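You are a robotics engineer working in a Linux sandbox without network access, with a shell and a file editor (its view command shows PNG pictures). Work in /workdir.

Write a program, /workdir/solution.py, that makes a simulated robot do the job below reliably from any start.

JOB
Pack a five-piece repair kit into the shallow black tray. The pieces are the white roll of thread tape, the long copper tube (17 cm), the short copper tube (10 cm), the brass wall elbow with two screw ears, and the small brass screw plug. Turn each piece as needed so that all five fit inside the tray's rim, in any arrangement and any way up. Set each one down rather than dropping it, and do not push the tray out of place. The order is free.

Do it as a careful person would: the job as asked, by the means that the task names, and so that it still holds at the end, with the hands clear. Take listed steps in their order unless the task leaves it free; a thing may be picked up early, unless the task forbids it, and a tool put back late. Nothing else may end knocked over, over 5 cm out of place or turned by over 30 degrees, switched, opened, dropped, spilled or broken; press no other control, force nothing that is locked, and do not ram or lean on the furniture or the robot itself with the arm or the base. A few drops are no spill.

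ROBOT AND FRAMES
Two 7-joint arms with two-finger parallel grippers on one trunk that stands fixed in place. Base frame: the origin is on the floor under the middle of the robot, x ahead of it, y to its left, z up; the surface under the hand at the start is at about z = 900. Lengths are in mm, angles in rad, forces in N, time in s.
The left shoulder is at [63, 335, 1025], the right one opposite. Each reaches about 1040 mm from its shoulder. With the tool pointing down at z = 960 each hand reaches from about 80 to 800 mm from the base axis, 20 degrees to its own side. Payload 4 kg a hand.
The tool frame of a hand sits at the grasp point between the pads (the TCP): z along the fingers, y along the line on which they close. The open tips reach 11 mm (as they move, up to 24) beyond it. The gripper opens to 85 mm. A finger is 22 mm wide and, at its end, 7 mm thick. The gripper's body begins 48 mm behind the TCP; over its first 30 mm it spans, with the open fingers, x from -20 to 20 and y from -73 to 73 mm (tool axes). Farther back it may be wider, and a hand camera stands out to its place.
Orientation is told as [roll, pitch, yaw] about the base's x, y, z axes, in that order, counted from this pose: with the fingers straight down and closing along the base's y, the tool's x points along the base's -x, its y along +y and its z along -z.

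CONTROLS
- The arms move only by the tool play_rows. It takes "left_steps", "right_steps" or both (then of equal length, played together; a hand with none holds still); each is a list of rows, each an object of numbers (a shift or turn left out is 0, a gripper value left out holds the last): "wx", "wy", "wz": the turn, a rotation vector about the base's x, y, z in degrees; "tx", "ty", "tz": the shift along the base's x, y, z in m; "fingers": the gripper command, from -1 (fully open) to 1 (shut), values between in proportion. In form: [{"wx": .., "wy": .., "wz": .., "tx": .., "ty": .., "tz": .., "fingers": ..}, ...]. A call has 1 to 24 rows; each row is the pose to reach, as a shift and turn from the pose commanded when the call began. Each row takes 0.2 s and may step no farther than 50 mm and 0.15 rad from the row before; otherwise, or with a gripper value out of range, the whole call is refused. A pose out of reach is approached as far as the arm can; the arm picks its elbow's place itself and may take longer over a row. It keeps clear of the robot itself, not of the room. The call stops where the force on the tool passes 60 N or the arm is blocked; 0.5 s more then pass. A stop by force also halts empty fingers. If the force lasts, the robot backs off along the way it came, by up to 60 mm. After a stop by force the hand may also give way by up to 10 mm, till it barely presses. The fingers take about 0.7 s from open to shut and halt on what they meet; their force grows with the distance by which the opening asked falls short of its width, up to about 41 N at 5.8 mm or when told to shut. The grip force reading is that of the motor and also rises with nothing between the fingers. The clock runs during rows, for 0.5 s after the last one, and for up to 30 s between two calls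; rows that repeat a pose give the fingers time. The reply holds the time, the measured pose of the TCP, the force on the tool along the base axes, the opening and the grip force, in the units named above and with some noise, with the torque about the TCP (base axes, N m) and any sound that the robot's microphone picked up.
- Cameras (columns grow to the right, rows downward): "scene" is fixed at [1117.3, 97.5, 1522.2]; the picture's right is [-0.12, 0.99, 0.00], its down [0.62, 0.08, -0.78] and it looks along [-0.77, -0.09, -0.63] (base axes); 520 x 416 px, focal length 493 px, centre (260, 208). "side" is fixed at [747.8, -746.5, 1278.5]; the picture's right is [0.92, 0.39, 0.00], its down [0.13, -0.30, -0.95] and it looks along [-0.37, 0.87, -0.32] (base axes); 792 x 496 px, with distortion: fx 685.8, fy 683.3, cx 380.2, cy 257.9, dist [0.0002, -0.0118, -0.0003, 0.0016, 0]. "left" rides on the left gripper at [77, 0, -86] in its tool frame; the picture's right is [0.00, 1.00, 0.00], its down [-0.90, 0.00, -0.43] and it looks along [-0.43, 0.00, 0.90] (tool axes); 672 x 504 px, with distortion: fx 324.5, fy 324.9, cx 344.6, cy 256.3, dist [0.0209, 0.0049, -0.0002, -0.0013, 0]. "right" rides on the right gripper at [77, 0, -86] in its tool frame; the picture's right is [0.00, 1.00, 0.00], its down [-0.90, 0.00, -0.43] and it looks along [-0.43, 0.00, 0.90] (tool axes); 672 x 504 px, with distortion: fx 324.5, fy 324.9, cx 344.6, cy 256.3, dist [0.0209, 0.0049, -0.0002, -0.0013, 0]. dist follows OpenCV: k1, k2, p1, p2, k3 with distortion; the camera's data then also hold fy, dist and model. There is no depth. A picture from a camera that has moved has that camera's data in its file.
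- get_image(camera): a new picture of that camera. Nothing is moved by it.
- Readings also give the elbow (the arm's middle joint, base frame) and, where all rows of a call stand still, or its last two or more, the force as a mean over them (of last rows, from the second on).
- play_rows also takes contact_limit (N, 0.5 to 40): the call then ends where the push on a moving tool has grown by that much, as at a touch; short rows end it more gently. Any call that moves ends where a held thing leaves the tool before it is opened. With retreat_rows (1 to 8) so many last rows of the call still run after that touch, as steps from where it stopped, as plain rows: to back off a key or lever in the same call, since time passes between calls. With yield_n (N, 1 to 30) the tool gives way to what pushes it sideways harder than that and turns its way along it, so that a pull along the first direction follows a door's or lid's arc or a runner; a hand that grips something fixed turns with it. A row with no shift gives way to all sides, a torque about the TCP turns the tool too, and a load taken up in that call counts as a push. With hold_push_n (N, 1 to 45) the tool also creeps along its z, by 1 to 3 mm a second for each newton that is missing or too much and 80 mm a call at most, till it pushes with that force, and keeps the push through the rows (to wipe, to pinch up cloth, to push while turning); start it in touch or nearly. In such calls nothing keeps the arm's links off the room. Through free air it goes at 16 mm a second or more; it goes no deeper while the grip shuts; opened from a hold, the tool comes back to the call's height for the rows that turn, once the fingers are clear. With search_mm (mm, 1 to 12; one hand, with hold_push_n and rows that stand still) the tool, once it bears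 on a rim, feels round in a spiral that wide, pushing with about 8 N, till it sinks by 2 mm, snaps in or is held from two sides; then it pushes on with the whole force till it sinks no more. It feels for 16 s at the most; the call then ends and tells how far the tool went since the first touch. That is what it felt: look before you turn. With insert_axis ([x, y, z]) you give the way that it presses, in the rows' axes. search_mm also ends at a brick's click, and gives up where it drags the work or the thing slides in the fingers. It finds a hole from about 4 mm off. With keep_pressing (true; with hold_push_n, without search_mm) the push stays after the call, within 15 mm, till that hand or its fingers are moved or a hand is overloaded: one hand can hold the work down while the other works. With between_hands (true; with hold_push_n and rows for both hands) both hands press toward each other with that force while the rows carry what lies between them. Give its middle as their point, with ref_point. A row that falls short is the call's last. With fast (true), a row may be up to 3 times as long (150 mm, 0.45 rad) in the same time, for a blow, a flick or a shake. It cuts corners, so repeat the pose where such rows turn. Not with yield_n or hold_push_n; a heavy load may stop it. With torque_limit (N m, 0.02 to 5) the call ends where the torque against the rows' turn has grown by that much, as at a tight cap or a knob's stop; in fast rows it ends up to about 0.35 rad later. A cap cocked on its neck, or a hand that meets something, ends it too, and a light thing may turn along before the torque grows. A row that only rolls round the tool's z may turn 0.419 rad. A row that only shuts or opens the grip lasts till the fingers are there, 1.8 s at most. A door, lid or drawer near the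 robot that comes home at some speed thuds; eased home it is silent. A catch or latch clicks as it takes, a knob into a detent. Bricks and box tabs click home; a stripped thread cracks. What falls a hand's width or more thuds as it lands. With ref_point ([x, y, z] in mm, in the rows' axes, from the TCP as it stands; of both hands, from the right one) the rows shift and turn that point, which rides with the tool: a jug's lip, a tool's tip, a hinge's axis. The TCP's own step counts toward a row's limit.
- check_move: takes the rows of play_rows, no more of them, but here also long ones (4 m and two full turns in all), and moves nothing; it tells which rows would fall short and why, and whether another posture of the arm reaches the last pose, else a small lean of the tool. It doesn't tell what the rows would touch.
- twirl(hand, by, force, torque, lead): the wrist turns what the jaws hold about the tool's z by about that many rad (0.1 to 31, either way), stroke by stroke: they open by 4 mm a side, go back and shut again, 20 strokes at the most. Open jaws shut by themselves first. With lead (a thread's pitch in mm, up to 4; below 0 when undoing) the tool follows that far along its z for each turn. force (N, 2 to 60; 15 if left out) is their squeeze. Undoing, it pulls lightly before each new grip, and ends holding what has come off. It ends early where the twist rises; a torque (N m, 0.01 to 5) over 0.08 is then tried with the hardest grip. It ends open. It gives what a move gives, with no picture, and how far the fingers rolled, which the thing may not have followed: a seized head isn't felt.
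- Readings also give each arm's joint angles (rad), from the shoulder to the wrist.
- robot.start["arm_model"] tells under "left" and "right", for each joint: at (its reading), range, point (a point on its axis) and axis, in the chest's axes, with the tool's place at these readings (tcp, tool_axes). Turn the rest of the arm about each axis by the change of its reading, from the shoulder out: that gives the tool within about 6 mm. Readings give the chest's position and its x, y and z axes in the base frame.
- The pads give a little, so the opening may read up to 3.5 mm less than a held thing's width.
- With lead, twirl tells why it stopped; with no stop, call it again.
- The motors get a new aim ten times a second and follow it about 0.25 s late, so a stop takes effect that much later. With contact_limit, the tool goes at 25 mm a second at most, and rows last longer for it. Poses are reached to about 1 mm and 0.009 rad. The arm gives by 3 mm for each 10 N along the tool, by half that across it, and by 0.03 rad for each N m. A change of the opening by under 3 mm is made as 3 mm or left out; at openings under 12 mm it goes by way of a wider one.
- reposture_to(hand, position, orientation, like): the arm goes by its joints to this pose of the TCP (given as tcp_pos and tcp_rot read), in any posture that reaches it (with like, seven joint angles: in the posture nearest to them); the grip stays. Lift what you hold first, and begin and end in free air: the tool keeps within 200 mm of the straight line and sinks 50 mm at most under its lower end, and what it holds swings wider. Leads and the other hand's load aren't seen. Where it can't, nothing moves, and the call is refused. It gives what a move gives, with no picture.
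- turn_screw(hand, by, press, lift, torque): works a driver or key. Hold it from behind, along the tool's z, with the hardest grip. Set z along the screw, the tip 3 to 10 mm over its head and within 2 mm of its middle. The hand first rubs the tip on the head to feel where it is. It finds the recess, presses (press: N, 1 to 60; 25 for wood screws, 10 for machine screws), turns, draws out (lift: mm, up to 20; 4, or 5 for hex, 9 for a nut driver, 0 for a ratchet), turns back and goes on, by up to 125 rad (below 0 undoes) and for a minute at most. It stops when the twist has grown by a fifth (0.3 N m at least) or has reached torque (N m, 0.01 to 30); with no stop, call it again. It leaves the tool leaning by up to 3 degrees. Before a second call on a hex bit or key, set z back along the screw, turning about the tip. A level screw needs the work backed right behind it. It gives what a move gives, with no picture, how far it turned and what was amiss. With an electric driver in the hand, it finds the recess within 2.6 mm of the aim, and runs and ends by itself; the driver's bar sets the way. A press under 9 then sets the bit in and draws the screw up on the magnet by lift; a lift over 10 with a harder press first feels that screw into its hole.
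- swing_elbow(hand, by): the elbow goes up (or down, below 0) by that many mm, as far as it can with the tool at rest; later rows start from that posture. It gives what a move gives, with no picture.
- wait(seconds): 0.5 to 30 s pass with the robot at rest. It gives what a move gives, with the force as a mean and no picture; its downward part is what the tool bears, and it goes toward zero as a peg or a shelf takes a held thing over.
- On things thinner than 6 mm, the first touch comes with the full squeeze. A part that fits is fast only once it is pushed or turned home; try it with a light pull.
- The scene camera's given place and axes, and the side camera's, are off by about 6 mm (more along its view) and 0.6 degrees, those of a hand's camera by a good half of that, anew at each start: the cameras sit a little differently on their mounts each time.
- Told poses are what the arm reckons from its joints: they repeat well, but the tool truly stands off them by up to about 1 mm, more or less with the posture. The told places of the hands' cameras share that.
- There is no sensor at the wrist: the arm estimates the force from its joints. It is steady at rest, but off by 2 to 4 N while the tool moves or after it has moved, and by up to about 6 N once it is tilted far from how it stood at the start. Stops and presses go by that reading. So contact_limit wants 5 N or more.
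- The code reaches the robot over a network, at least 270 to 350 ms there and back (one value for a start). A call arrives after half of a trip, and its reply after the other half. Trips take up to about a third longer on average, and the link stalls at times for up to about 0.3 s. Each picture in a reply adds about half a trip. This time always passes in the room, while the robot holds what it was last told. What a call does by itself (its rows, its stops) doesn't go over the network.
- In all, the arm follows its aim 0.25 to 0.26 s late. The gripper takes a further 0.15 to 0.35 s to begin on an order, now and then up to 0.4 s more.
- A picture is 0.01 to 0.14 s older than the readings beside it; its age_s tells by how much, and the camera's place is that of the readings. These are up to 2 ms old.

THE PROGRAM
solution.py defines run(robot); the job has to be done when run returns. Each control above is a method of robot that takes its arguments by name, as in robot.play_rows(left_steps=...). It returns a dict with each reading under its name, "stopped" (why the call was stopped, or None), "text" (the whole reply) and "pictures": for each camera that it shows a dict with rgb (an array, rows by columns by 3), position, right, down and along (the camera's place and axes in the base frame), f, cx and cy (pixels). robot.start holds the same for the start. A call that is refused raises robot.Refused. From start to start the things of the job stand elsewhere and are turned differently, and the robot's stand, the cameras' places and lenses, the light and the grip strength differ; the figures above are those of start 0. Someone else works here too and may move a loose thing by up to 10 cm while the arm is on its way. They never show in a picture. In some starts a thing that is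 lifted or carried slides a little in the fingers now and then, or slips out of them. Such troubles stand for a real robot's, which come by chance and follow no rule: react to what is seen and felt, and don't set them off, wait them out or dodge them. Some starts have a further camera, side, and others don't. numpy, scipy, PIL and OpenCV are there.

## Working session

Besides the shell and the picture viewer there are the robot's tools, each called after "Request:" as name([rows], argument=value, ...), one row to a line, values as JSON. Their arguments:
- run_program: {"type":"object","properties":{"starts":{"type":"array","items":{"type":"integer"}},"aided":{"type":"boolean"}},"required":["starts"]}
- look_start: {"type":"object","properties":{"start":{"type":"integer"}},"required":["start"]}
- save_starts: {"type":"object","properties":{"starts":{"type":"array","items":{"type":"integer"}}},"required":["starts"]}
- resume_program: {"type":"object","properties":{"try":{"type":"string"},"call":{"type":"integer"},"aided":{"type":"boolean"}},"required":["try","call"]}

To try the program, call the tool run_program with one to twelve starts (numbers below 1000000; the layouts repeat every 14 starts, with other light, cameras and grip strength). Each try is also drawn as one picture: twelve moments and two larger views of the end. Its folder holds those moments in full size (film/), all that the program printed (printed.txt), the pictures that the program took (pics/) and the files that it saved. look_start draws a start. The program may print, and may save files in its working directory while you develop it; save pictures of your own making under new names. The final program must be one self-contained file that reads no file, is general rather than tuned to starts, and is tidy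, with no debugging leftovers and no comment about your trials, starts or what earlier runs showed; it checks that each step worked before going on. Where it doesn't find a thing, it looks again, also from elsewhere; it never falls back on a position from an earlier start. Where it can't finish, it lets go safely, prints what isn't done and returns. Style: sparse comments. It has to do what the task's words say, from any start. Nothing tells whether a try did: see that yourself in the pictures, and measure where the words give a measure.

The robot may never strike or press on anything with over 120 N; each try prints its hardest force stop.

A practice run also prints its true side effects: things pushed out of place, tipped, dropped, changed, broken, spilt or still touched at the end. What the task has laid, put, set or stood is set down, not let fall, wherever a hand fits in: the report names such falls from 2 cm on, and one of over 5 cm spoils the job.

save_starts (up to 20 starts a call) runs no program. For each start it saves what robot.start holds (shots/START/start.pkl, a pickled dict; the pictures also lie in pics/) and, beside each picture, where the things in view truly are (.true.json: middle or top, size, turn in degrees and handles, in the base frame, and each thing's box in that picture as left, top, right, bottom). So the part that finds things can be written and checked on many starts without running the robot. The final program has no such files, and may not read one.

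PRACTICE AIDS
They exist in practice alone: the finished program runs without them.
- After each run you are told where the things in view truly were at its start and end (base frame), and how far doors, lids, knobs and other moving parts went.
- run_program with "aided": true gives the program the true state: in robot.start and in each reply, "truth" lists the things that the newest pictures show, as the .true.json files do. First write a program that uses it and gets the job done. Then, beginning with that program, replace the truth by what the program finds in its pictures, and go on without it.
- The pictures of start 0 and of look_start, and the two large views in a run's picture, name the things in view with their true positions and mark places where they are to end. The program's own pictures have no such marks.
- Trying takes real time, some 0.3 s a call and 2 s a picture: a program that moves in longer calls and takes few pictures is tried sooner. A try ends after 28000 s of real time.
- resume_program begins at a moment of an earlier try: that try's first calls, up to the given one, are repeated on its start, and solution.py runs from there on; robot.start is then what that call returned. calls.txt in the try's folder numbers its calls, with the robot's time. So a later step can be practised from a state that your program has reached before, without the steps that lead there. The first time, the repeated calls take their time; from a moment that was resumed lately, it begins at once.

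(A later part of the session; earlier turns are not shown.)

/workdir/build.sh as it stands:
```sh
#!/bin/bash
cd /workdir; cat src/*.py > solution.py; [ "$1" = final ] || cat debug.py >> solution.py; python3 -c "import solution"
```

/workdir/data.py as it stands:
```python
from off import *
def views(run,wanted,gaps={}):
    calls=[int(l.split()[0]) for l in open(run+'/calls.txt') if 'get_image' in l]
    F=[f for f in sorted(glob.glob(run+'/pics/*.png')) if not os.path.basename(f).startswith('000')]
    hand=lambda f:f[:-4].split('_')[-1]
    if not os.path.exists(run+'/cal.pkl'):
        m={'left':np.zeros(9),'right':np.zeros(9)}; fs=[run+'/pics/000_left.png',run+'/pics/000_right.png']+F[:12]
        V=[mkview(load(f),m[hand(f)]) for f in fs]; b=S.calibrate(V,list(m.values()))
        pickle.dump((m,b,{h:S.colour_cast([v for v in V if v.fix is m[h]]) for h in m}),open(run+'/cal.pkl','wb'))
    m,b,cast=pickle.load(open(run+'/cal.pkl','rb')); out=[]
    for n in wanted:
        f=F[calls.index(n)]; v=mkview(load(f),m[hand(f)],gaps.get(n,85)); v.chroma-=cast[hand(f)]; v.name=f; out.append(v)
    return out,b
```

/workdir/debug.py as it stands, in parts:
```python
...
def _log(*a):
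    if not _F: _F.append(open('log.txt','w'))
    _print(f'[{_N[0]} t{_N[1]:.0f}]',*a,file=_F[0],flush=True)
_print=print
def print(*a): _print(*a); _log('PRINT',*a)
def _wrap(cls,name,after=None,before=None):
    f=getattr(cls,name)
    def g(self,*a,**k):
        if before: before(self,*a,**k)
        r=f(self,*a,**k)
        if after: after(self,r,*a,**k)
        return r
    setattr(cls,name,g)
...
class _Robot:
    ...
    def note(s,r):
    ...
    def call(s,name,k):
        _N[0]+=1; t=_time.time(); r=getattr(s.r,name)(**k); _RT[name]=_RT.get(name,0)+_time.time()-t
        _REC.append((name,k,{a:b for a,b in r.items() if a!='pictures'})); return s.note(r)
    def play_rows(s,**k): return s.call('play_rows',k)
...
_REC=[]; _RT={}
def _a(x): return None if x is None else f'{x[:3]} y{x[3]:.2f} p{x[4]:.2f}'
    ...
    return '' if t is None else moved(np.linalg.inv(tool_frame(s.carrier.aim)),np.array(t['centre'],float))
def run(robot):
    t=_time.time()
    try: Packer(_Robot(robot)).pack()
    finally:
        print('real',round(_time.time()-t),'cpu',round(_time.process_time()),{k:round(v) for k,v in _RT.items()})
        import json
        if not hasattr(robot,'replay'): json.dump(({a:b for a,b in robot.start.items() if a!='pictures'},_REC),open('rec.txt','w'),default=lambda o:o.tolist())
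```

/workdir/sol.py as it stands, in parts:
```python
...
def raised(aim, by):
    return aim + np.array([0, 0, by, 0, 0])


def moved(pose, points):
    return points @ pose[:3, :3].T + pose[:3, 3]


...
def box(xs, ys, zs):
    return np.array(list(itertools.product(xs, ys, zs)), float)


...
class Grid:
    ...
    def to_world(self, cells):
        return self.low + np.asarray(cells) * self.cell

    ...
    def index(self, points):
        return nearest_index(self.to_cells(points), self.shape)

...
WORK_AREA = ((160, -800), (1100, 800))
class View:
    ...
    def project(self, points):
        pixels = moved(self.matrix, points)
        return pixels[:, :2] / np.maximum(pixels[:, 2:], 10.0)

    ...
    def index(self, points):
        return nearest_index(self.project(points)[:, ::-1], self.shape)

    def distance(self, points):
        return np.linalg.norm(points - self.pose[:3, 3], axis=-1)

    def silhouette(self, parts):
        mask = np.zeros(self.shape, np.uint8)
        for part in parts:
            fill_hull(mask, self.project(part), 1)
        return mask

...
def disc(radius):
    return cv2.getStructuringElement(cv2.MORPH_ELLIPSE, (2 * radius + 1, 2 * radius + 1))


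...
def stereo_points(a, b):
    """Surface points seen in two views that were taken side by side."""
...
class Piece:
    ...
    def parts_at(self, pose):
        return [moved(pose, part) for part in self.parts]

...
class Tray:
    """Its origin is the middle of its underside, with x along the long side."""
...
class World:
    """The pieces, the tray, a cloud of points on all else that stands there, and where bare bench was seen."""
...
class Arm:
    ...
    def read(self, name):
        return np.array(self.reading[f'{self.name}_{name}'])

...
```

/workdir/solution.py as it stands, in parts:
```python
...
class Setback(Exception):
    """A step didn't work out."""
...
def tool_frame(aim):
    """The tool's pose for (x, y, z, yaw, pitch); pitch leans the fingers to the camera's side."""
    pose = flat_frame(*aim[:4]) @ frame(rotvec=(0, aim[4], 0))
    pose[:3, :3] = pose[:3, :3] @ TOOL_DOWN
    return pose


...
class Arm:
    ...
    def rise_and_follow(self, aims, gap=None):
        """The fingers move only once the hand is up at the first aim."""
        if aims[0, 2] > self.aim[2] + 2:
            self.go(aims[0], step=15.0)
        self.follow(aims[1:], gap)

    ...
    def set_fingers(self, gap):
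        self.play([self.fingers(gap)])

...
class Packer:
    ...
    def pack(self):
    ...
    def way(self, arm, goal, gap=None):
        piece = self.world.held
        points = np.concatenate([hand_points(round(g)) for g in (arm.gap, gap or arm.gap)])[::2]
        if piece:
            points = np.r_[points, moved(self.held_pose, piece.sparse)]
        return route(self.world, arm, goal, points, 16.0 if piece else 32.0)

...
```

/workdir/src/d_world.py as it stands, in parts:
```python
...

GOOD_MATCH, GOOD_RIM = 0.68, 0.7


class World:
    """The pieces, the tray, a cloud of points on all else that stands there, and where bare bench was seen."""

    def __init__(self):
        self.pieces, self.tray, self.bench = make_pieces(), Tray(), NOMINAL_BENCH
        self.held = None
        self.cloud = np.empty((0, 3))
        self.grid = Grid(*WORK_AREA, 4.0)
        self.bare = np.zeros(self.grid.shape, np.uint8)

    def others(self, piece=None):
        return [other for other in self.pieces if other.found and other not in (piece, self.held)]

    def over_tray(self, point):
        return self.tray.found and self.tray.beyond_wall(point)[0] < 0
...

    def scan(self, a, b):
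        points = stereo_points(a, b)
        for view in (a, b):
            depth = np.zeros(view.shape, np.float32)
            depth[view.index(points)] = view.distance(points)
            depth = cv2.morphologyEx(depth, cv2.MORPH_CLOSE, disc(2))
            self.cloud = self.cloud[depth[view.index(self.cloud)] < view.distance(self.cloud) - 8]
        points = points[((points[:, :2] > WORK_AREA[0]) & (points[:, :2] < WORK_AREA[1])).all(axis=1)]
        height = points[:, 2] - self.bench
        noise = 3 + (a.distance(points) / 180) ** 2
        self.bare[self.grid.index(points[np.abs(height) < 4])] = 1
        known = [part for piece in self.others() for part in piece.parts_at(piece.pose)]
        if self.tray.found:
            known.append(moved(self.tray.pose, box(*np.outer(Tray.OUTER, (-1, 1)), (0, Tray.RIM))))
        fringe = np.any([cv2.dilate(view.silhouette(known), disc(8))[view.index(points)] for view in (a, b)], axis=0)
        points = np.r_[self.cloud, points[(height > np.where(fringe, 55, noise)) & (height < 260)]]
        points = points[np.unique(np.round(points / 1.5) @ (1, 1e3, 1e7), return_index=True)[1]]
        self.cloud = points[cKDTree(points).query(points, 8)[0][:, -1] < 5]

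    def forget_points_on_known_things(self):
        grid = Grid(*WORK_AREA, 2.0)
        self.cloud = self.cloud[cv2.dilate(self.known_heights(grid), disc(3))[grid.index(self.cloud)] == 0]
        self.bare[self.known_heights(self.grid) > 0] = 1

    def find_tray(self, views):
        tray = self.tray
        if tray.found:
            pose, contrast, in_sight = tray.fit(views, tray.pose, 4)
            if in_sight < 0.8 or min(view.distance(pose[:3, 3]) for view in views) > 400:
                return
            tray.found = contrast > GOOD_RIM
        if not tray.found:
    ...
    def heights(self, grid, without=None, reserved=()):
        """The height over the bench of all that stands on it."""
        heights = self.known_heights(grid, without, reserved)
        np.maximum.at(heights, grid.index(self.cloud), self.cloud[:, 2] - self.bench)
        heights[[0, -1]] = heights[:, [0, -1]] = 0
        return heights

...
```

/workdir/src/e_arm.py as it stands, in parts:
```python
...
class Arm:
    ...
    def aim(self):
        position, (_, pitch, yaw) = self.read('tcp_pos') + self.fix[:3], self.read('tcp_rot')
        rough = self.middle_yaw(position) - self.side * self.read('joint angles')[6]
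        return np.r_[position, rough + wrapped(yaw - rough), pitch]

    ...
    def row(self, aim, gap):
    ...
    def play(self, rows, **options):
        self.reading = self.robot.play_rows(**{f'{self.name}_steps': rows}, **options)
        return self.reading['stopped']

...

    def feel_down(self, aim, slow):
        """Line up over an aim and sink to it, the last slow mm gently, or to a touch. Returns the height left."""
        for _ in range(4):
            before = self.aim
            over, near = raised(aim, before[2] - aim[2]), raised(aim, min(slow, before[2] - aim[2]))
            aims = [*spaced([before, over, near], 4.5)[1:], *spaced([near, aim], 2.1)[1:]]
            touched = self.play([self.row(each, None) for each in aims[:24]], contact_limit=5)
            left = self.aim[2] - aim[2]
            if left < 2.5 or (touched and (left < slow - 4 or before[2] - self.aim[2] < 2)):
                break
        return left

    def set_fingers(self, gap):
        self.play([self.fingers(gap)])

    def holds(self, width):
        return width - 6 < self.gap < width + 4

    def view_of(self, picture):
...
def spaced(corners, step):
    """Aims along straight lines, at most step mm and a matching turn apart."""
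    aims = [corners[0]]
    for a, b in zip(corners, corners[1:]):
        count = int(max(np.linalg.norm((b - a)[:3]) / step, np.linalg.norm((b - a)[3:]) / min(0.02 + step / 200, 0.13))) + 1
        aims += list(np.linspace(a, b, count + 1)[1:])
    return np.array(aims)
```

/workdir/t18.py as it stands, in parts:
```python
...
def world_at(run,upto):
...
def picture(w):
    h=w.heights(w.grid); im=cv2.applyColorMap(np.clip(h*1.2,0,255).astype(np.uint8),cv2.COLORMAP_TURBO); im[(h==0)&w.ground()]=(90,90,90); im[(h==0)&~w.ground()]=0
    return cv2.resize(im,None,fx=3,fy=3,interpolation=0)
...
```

```bash
cd /workdir && for s in 14 15 16 17 18 19 20 21 22 23; do echo "-- $s"; grep -E "==|took|in hand|felt left.*touch" runs/014_start$s/log.txt | sed -E 's/^\[([0-9]+) t[0-9]+\]/\1/; s/ j \[.*//; s/ +/ /g' | awk '/==/{printf "%s%s %s: ", (NR>1?"\n":""), $3,$4; next} /took/{sub(/.*rel/,"rel"); printf "%s ",$0; next} /in hand/{c=$4; r=$0; sub(/.*rel/,"",r); sub(/gap.*err/,"e",r); printf "| %s %s ",c,r; next} {printf "| L%s ",$4} END{print ""}'; done
```

```text
-- 14
tape try: rel [-0.7 0.2 15. ] | cov0.89->0.89  [-0.5 -0.6 15.4] e[ 0.1 -0.7 0.6] tilt1 | L7.7 
elbow try: rel [-5.3 0.1 15.9] | cov0.95->0.95  [-5.7 0.2 16.7] e[1.3 0.1 1.2] tilt0 | L8.2 
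plug try: rel [ 1.7 0.5 19.2] | cov0.99->0.99  [ 2.8 -0.7 18.7] e[-0.9 -0.7 -0.1] tilt0 | L7.7 
short tube: rel [-0.1 0.3 20. ] | cov0.88->0.88  [-0.1 0.2 18.7] e[ 0.4 0.1 -0.6] tilt1 | L7.7 
long tube: rel [-22.6 0.6 20. ] | cov0.91->0.92  [-23.8 -0. 19.6] e[-0.3 -0.3 0.3] tilt1 | L7.8 
-- 15
tape try: rel [-1.5 1.2 15.5] | cov0.88->0.88  [-1.2 0.7 16.3] e[0.8 0.3 0.9] tilt1 | L7.9 
elbow try: rel [-3.6 0.7 15. ] 
elbow try: rel [-4.1 1.1 15.4] | cov0.94->0.96  [-3.7 0.4 16.9] e[0.7 0.2 1.8] tilt4 | L11.0 
plug try: rel [ 1.4 1.3 13.7] | cov0.84->0.84  [-0.6 1.3 14.1] e[1.6 1.1 1. ] tilt0 | L8.0 
short tube: rel [ 0.2 0.2 19.9] | cov0.88->0.88  [-0.4 0.1 20.3] e[ 0.1 -0.3 1. ] tilt1 | cov0.88->0.88  [ 1.6 -0.7 19.8] e[ 0.6 -1.6 0.5] tilt0 | L8.0 
long tube: rel [-22.6 0.4 19.9] | cov0.93->0.94  [-22.7 1. 20. ] e[0.6 2.5 0.8] tilt1 | L7.4 
-- 16
tape try: 
tape try: rel [-0.7 0.4 15.8] | cov0.89->0.89  [-0.9 -0.5 16.6] e[ 1. -0.3 0.7] tilt0 | cov0.86->0.86  [-0.5 -0. 16.9] e[0.5 0.5 1. ] tilt0 | cov0.89->0.89  [-1. -0.2 16.2] e[ 1.1 -0.1 0.3] tilt0 | cov0.87->0.87  [-1.3 -0.2 16.1] e[1.2 0.6 0.2] tilt0 | L7.9 
elbow try: rel [ 2. -0.4 15. ] | cov0.88->0.96  [ 2.2 -0. 20.3] e[-0.7 -0.2 -0.6] tilt4 | L7.4 
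plug try: rel [-0.7 0.4 14.6] | cov0.98->0.98  [-0.8 0.7 14.6] e[0.2 0.6 0.4] tilt0 | L8.0 
short tube: rel [ 0.3 -0.5 19.9] | cov0.90->0.90  [-0.4 -0. 19.6] e[ 0.3 -1.2 0.1] tilt0 | L8.0 
long tube: rel [-26. 0. 19.5] | cov0.93->0.94  [-25.9 0.2 20.2] e[-0.1 -0. 1.2] tilt1 | L7.8 
-- 17
tape try: rel [-1.4 0.5 15.5] | cov0.86->0.86  [-0.7 0.8 15.8] e[-0.5 -1. 0.6] tilt0 | cov0.84->0.84  [-1. -0.1 14. ] e[-1.1 -0.4 -1.2] tilt0 | L8.1 
elbow try: 
elbow try: rel [-2.5 0.1 15.7] | cov0.95->0.95  [-0.7 -0.7 16.1] e[-1.5 -1.5 -0.1] tilt0 | L8.4 
plug try: rel [ 1.3 -0.1 13.9] | cov0.90->0.90  [ 1.7 0.5 14.4] e[-1.7 0.2 0.3] tilt0 | L8.2 
short tube: rel [-0.5 -0.3 18.4] | cov0.87->0.88  [-0.1 0.1 18.4] e[ 0.4 0.3 -0.2] tilt0 | L42.9 | cov0.82->0.83  [ 0.3 0.7 18. ] e[ 0.4 1.2 -0.7] tilt1 | cov0.87->0.88  [ 0.5 0.7 18.5] e[ 1. 0.8 -0.2] tilt1 | cov0.85->0.85  [-0.3 0. 18.1] e[ 0.3 0.4 -0.5] tilt1 | L8.0 
short tube: rel [ 1.8 -1. 18.7] | cov0.91->0.91  [ 0.6 -1.2 18.3] e[-1.6 1.5 -0.6] tilt1 | cov0.88->0.89  [ 2.6 0.6 19.1] e[ 0.6 -4.1 0.2] tilt0 | L7.8 
long tube: rel [-23.2 0.3 18.9] | cov0.93->0.94  [-25.2 -0.9 19.3] e[-1.2 0.8 0.1] tilt1 | L8.4 
-- 18
tape try: rel [ 0.7 -0.8 15.1] | cov0.90->0.90  [ 0.9 0.5 15.2] e[-0.3 0.3 -0.6] tilt0 | L8.0 
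elbow try: rel [-5.6 -0.4 15.4] | cov0.97->0.97  [-6. 0.2 15.1] e[ 0.4 -0. -0.6] tilt0 | L8.1 
plug try: 
plug try: rel [ 1.3 -0.8 15.5] | cov0.92->0.92  [ 1.5 0.1 16.3] e[-1.1 -0.4 0.6] tilt0 | L8.2 
short tube: rel [ 0.3 -0. 18.9] | cov0.86->0.86  [-0.3 1. 18. ] e[ 1. -0.1 -1.1] tilt1 | L7.8 
long tube: rel [-24.6 0.2 18.8] | cov0.92->0.93  [-24.5 -0.5 18.7] e[-0.9 1. -0.3] tilt0 | L7.8 
-- 19
tape try: rel [-0.1 -0.1 15.2] | cov0.91->0.91  [-1.2 -0.5 14.9] e[ 1.6 -1. -0.3] tilt0 | cov0.90->0.90  [-0.3 -1.3 15.9] e[ 0.7 -1.1 0.7] tilt0 | L7.9 
elbow try: rel [ 1.8 -0.1 15.1] | cov0.98->0.98  [ 0.7 -1.2 15.7] e[ 1.1 -2. 0.8] tilt0 | cov0.97->0.97  [ 0.7 1. 15.7] e[-2. 0. 0.8] tilt0 | L7.8 
plug try: rel [-0.2 -0.3 16.2] | cov0.99->0.99  [-0.6 1. 16.2] e[-0.1 -0.7 0.6] tilt1 | L7.5 
short tube: rel [-0.2 -0.3 20.1] | cov0.90->0.90  [-0.6 0.2 19.4] e[ 1.1 1.8 -0.2] tilt1 | L7.9 
long tube: rel [23.6 -0.2 20.3] | cov0.95->0.95  [24.6 0.2 20.5] e[-0.7 -0.5 0.7] tilt0 | L7.7 
-- 20
tape try: rel [-1. -0.3 16.5] | cov0.92->0.92  [-0.3 -0.2 17.8] e[-0.3 0.4 1. ] tilt1 | L9.2 
elbow try: rel [ 1.2 0.3 17.2] 
elbow try: rel [ 1.2 -0.1 16.4] | cov0.98->0.98  [ 0.8 0.6 16.4] e[ 0.8 0.1 -0. ] tilt0 | L8.0 
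plug try: rel [-1. 0.3 18.1] | cov0.97->0.97  [-1.7 0.1 17.4] e[-0.6 0.9 0. ] tilt1 | L7.5 
short tube: rel [ 0.7 -0.1 19.6] | cov0.87->0.87  [ 0.6 0.6 17.1] e[ 0.4 -0.6 -2.2] tilt1 | cov0.94->0.93  [ 0.6 -0.2 17.2] e[ 0.1 -0. -2.1] tilt1 | L6.4 
long tube: rel [26.5 -0.2 20.1] | cov0.93->0.94  [26.3 -0.1 20.2] e[-0.3 -0.1 0.4] tilt0 | L8.0 
-- 21
tape try: rel [-0.1 -0.8 15.3] | cov0.89->0.89  [-0.2 -0.7 15.7] e[ 0.7 -0.7 -0.1] tilt1 | L8.1 
elbow try: rel [ 0.9 -0.6 15.7] | cov0.98->0.98  [ 1.4 -0.6 15.6] e[-0.2 -0.9 -0.4] tilt0 | L8.0 
plug try: rel [ 0.7 -0.4 14.1] | cov0.90->0.90  [ 0.3 0.1 13.8] e[-0.5 0. -0.3] tilt1 | L7.9 
short tube: rel [-0.2 -0.2 18.9] | cov0.87->0.87  [ 0.9 -0.9 19.2] e[ 1. -1.1 0.3] tilt0 | cov0.88->0.88  [-0.3 -0.2 18. ] e[-0.2 -0.1 -0.9] tilt1 | L7.8 
long tube: rel [-23.1 0. 19.2] | cov0.92->0.93  [-23.5 -0.3 19.4] e[-0.7 2.5 0.2] tilt1 | L8.0 
-- 22
tape try: rel [-2.3 0.2 15.7] | cov0.91->0.91  [-2.3 0.8 15.5] e[1.4 0.6 0. ] tilt0 | L8.2 
elbow try: rel [-3. 0.9 15.7] | cov0.94->0.94  [-3.7 0.6 15.8] e[ 1.2 -0.2 0.4] tilt0 | L8.2 
plug try: rel [-1.5 0.2 14.6] | cov0.98->0.98  [-1.2 -0.3 14.9] e[1.1 0.1 1. ] tilt1 | L8.2 
short tube: rel [-0. 0.3 19.8] | cov0.88->0.88  [-0.4 0.5 20. ] e[-0.2 0.2 0.9] tilt1 | cov0.87->0.87  [ 0.3 0.4 18.8] e[ 0.4 0.4 -0.3] tilt1 | L7.4 
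long tube: rel [25.8 -0. 19.9] | cov0.96->0.97  [25.6 -0.9 20.7] e[ 0.4 -0.5 1.5] tilt0 | L7.8 
-- 23
tape try: rel [ 0.7 1. 15.2] | cov0.91->0.91  [ 1.3 -0.3 15.2] e[-0.4 0.2 -0.4] tilt0 | L8.3 
elbow try: rel [ 0.8 -0.3 17.7] | cov0.99->0.99  [ 0.4 -0.5 17.6] e[-0.5 -0.3 -0.2] tilt0 | L7.9 
plug try: rel [-0.3 1. 14.2] | cov0.98->0.99  [ 1.5 -1.1 13.7] e[-1. 2.2 -0.4] tilt1 | L7.9 
short tube: rel [ 0.9 -0.5 18.9] | cov0.86->0.86  [ 1.2 0.9 18.5] e[ 0.1 -0.9 -0.3] tilt1 | cov0.87->0.87  [ 0.6 -0.2 18.7] e[ 0.2 -0.4 -0.1] tilt1 | L8.1 
long tube: rel [-25.5 0.5 19.4] | cov0.92->0.92  [-23.8 0.8 19. ] e[-1.5 0.9 -0.2] tilt1 | L7.6 
```

```bash
cd /workdir && python3 - <<'E'
import re
p='src/d_world.py'; s=open(p).read()
s=s.replace('''    """The pieces, the tray, a cloud of points on all else that stands there, and where bare bench was seen."""
''','''    """The pieces, the tray, a cloud of points on all else that stands there, and where bare bench was seen.

    Thin parts that stick out of tall things may not show in the cloud, so the halo holds the space round
    those things that no camera has seen through.
    """
''')
s=s.replace('''        self.cloud = np.empty((0, 3))
''','''        self.cloud = self.halo = np.empty((0, 3))
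''')
old=s[s.index("    def scan(self, a, b):"):s.index("    def forget_points_on_known_things")]
new='''    def scan(self, a, b):
        points = stereo_points(a, b)
        solid = self.solid_points(points, a, b)
        self.halo = np.r_[self.halo, self.space_round(solid[solid[:, 2] > self.bench + TALL])]
        for view in (a, b):
            depth = np.zeros(view.shape, np.float32)
            depth[view.index(points)] = view.distance(points)
            depth = cv2.morphologyEx(depth, cv2.MORPH_CLOSE, disc(2))
            self.cloud, self.halo = [old[depth[view.index(old)] < view.distance(old) - 8] for old in (self.cloud, self.halo)]
        self.bare[self.grid.index(points[np.abs(points[:, 2] - self.bench) < 4])] = 1
        self.cloud = dense(np.r_[self.cloud, solid])

    def solid_points(self, points, a, b):
        """Those stereo points that stand out from the bench and are no fringe of a known thing."""
        known = [part for piece in self.others() for part in piece.parts_at(piece.pose)]
        if self.tray.found:
            known.append(moved(self.tray.pose, box(*np.outer(Tray.OUTER, (-1, 1)), (0, Tray.RIM))))
        fringe = np.any([cv2.dilate(view.silhouette(known), disc(8))[view.index(points)] for view in (a, b)], axis=0)
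        noise = 3 + (a.distance(points) / 180) ** 2
        height = points[:, 2] - self.bench
        within = ((points[:, :2] > WORK_AREA[0]) & (points[:, :2] < WORK_AREA[1])).all(axis=1)
        return points[within & (height > np.where(fringe, 55, noise)) & (height < 260)]

    def space_round(self, points):
        points = dense(points)
        layers = np.zeros((*self.grid.shape, 27), np.uint8)
        layers[(*self.grid.index(points), np.round((points[:, 2] - self.bench) / 10).astype(int))] = 1
        cells = np.argwhere(cv2.dilate(layers, disc(11)))
        return np.c_[self.grid.to_world(cells[:, :2]), self.bench + 10 * cells[:, 2]]

'''
s=s.replace(old,new)
s=s.replace('''GOOD_MATCH, GOOD_RIM = 0.68, 0.7

''','''GOOD_MATCH, GOOD_RIM = 0.68, 0.7
TALL = 95.0


def dense(points):
    """The points thinned out evenly, without the lonely ones."""
    points = points[np.unique(np.round(points / 1.5) @ (1, 1e3, 1e7), return_index=True)[1]]
    return points[cKDTree(points).query(points, 8)[0][:, -1] < 5]

''')
s=s.replace('''        np.maximum.at(heights, grid.index(self.cloud), self.cloud[:, 2] - self.bench)
''','''        points = np.r_[self.cloud, self.halo]
        np.maximum.at(heights, grid.index(points), points[:, 2] - self.bench)
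''')
open(p,'w').write(s)
E
cat > t21.py <<'E'
from t18 import *
ims=[]
for st in range(14,24):
    t=time.time(); w=world_at(f'runs/014_start{st}',40 if len(sys.argv)<2 else 999)
    c=np.r_[w.cloud,w.halo]; y={14:-360,16:-260,21:-260}.get(st,-310)
    c=c[(np.abs(c[:,1]-y)<8)&(np.abs(c[:,2]-1025)<15)&(c[:,0]>600)]
    print(st,len(w.halo),c[:,0].min().round(),round(time.time()-t))
    ims.append(cv2.resize(picture(w)[::-1,::-1][:620],None,fx=.55,fy=.5,interpolation=cv2.INTER_AREA))
cv2.imwrite('pics/m1.png',np.vstack([np.hstack(ims[k:k+2]) for k in range(0,10,2)]))
E
python3 t21.py
```

```text
14 7613 720.0 9
15 7287 724.0 9
16 6855 724.0 9
17 8477 720.0 8
18 6810 768.0 9
19 7264 720.0 9
20 7101 768.0 10
21 6928 725.0 9
22 8517 724.0 9
23 8440 724.0 9
```

View /workdir/pics/m1.png

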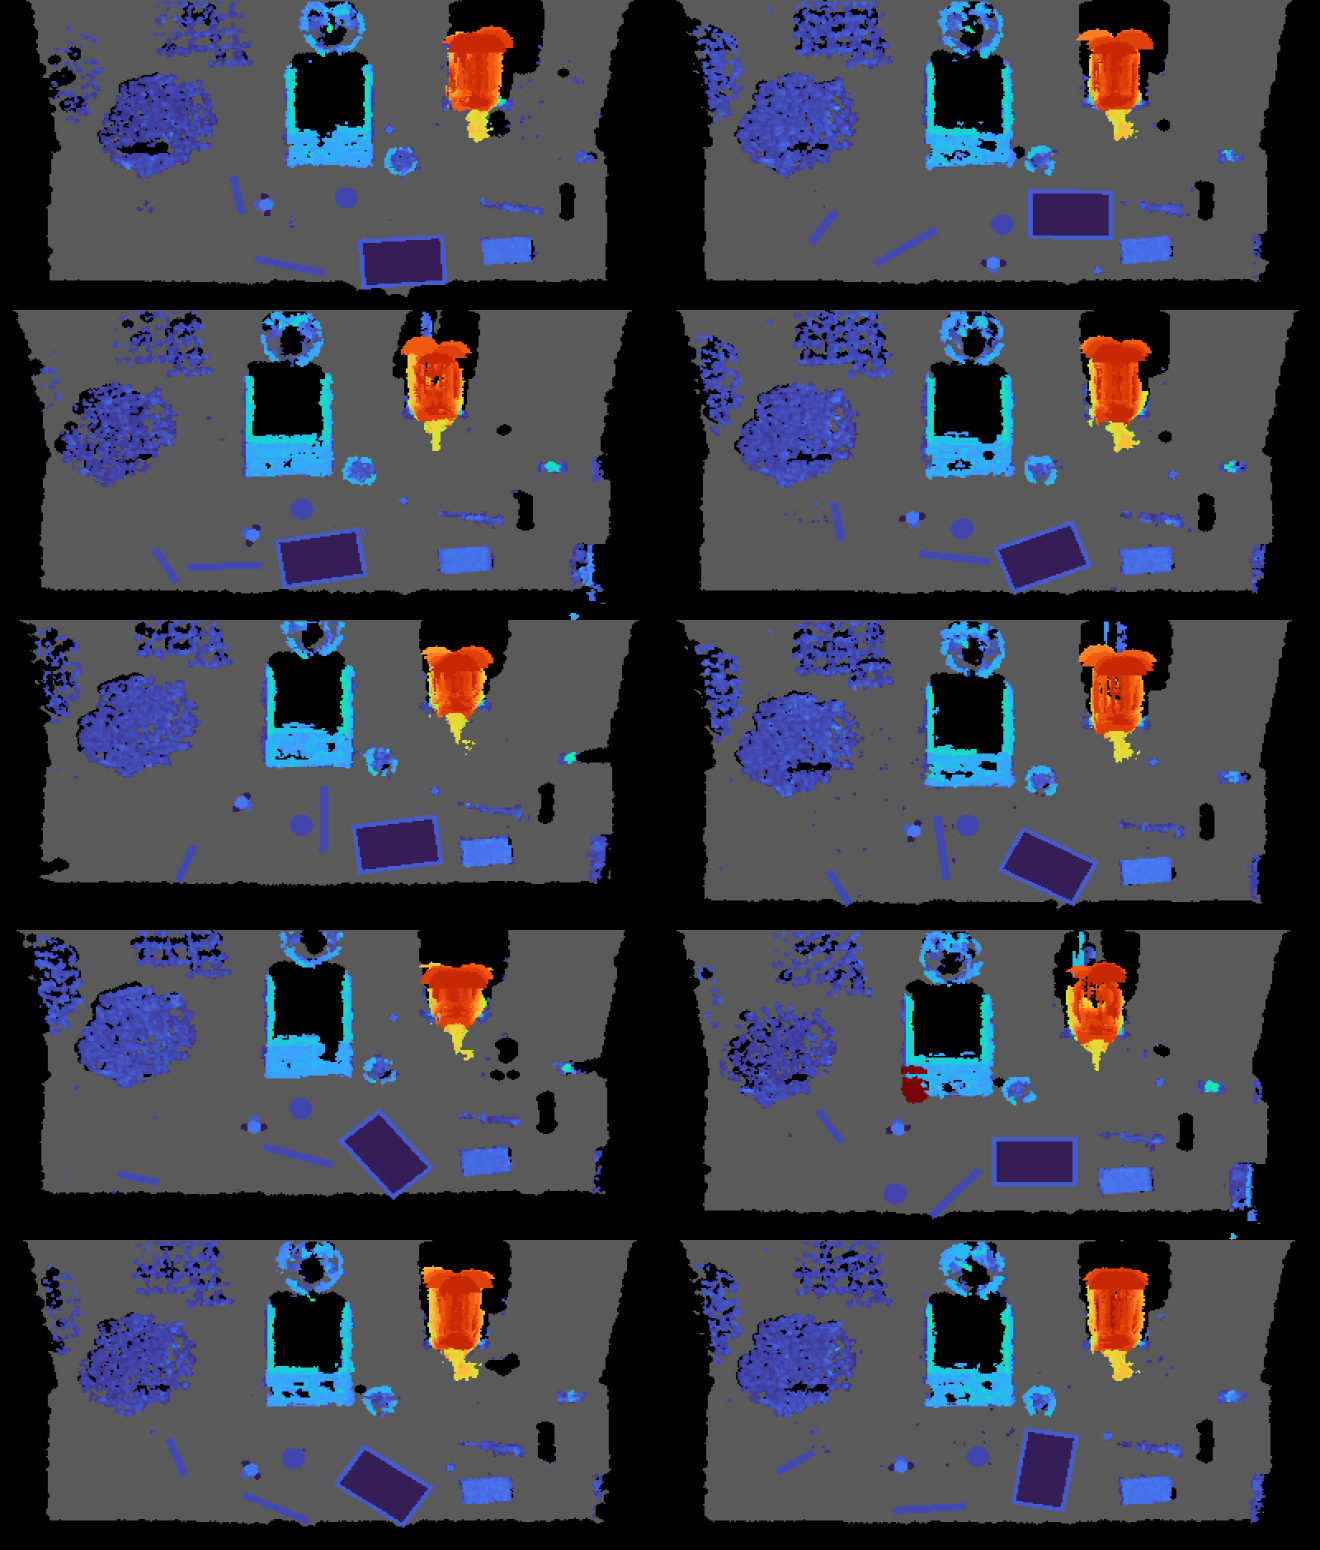

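```bash
cd /workdir && cat > t22.py <<'E'
from t18 import *
run='runs/014_start21'
calls=[int(l.split()[0]) for l in open(run+'/calls.txt') if 'get_image' in l]
V,b=views(run,calls[:12]); w=S.World(); w.bench=b
for k in range(0,12,2):
    w.scan(*V[k:k+2]); f=lambda c:c[(c[:,1]>0)&(c[:,2]>995)]
    c=f(w.cloud); print(k,len(c),len(f(w.halo)),np.unique((c/10).round()*10,axis=0)[:10].tolist())
    if len(c): print(V[k].project(c).mean(axis=0),V[k].name)
E
python3 t22.py
```

```text
0 0 0 []
2 0 0 []
4 0 0 []
6 0 0 []
8 49 504 [[680.0, 180.0, 1130.0], [680.0, 190.0, 1130.0], [690.0, 180.0, 1120.0], [690.0, 180.0, 1130.0], [690.0, 190.0, 1130.0]]
[533.93 324.86] runs/014_start21/pics/029_left.png
10 49 504 [[680.0, 180.0, 1130.0], [680.0, 190.0, 1130.0], [690.0, 180.0, 1120.0], [690.0, 180.0, 1130.0], [690.0, 190.0, 1130.0]]
[-400.62  327.65] runs/014_start21/pics/035_right.png
```

```bash
cd /workdir && python3 - <<'E'
p='src/d_world.py'; s=open(p).read()
s=s.replace('''def dense(points):
    """The points thinned out evenly, without the lonely ones."""''','''def dense(points, count, radius):
    """The points thinned out evenly, without those that have fewer than count neighbours."""''')
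s=s.replace("query(points, 8)[0][:, -1] < 5]","query(points, [count])[0][:, 0] < radius]")
s=s.replace("dense(np.r_[self.cloud, solid])","dense(np.r_[self.cloud, solid], 8, 5)")
s=s.replace("        points = dense(points)\n","        points = dense(points, 200, 60)\n")
open(p,'w').write(s)
p='src/e_arm.py'; s=open(p).read()
old=s[s.index("    def feel_down"):s.index("    def set_fingers")]
new='''    def feel_down(self, aim, slow):
        """Line up over an aim and sink to it, the last slow mm gently, or to a touch. Returns the height left.

        The force reading can jump as the arm sets off, so a touch high up counts only when it comes again.
        """
        stalls = 0
        for _ in range(6):
            before = self.aim
            over, near = raised(aim, before[2] - aim[2]), raised(aim, min(slow, before[2] - aim[2]))
            aims = [*spaced([before, over, near], 4.5)[1:], *spaced([near, aim], 2.1)[1:]]
            touched = self.play([self.row(each, None) for each in aims[:24]], contact_limit=5)
            left = self.aim[2] - aim[2]
            stalls = stalls + 1 if touched and before[2] - self.aim[2] < 2 else 0
            if left < 2.5 or (touched and left < slow - 4) or stalls == 2:
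                break
        return left

'''
s=s.replace(old,new); open(p,'w').write(s)
E
python3 t22.py; python3 t21.py all
```

```text
0 0 0 []
2 0 0 []
4 0 0 []
6 0 0 []
8 49 0 [[680.0, 180.0, 1130.0], [680.0, 190.0, 1130.0], [690.0, 180.0, 1120.0], [690.0, 180.0, 1130.0], [690.0, 190.0, 1130.0]]
[533.93 324.86] runs/014_start21/pics/029_left.png
10 49 0 [[680.0, 180.0, 1130.0], [680.0, 190.0, 1130.0], [690.0, 180.0, 1120.0], [690.0, 180.0, 1130.0], [690.0, 190.0, 1130.0]]
[-400.62  327.65] runs/014_start21/pics/035_right.png
14 7824 720.0 17
15 7458 724.0 18
16 7147 724.0 19
17 8602 720.0 20
18 6916 772.0 20
19 7449 720.0 17
20 7231 768.0 19
21 6517 725.0 16
22 8420 724.0 18
23 9016 724.0 18
```

```bash
cd /workdir && python3 - <<'E'
s=open('debug.py').read()
s=s[:s.index("def run(robot):")]
s=s.replace("        _REC.append((name,k,{a:b for a,b in r.items() if a!='pictures'})); return s.note(r)","        return s.note(r)")
s+='''_G=[]
def _tr(s,r,*a,**k):
    if not _G: _G.append(open('moves.txt','w'))
    _print(_N[0],s.name,len(a[0]),_a(s.aim),round(s.gap),file=_G[0],flush=True)
_wrap(Arm,'play',_tr)
_SABOTAGE=0.0; _RNG=[]
_travel=Packer.travel
def _dropping(s,arm,goal,gap=None,onward=()):
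    p=s.world.held
    if p and not getattr(p,'_done',False):
        p._done=True
        if _RNG[0].random()<_SABOTAGE:
            aims=s.way(arm,goal); n=len(aims); back=int(_RNG[0].choice([0,1,2,3,4,5,6,8,n//2]))
            arm.rise_and_follow(aims[:max(n-back,2)])
            _log('SABOTAGE',p.name,_a(arm.aim),'uv',(np.linalg.inv(s.world.tray.pose)@tool_frame(arm.aim)@s.held_pose)[:3,3])
            arm.set_fingers(s.held_width+12); arm.set_fingers(0)
            raise Setback('dropped on purpose')
    return _travel(s,arm,goal,gap,onward)
Packer.travel=_dropping
def run(robot):
    t=_time.time(); _RNG.append(np.random.default_rng(int(robot.start['pictures']['left']['rgb'].sum())))
    try: Packer(_Robot(robot)).pack()
    finally: _log('real',round(_time.time()-t),'cpu',round(_time.process_time()))
'''
open('debug.py','w').write(s)
E
./build.sh && sed -i 's/^_SABOTAGE=0.0/_SABOTAGE=0.6/' solution.py
```

```text
(no output)
```

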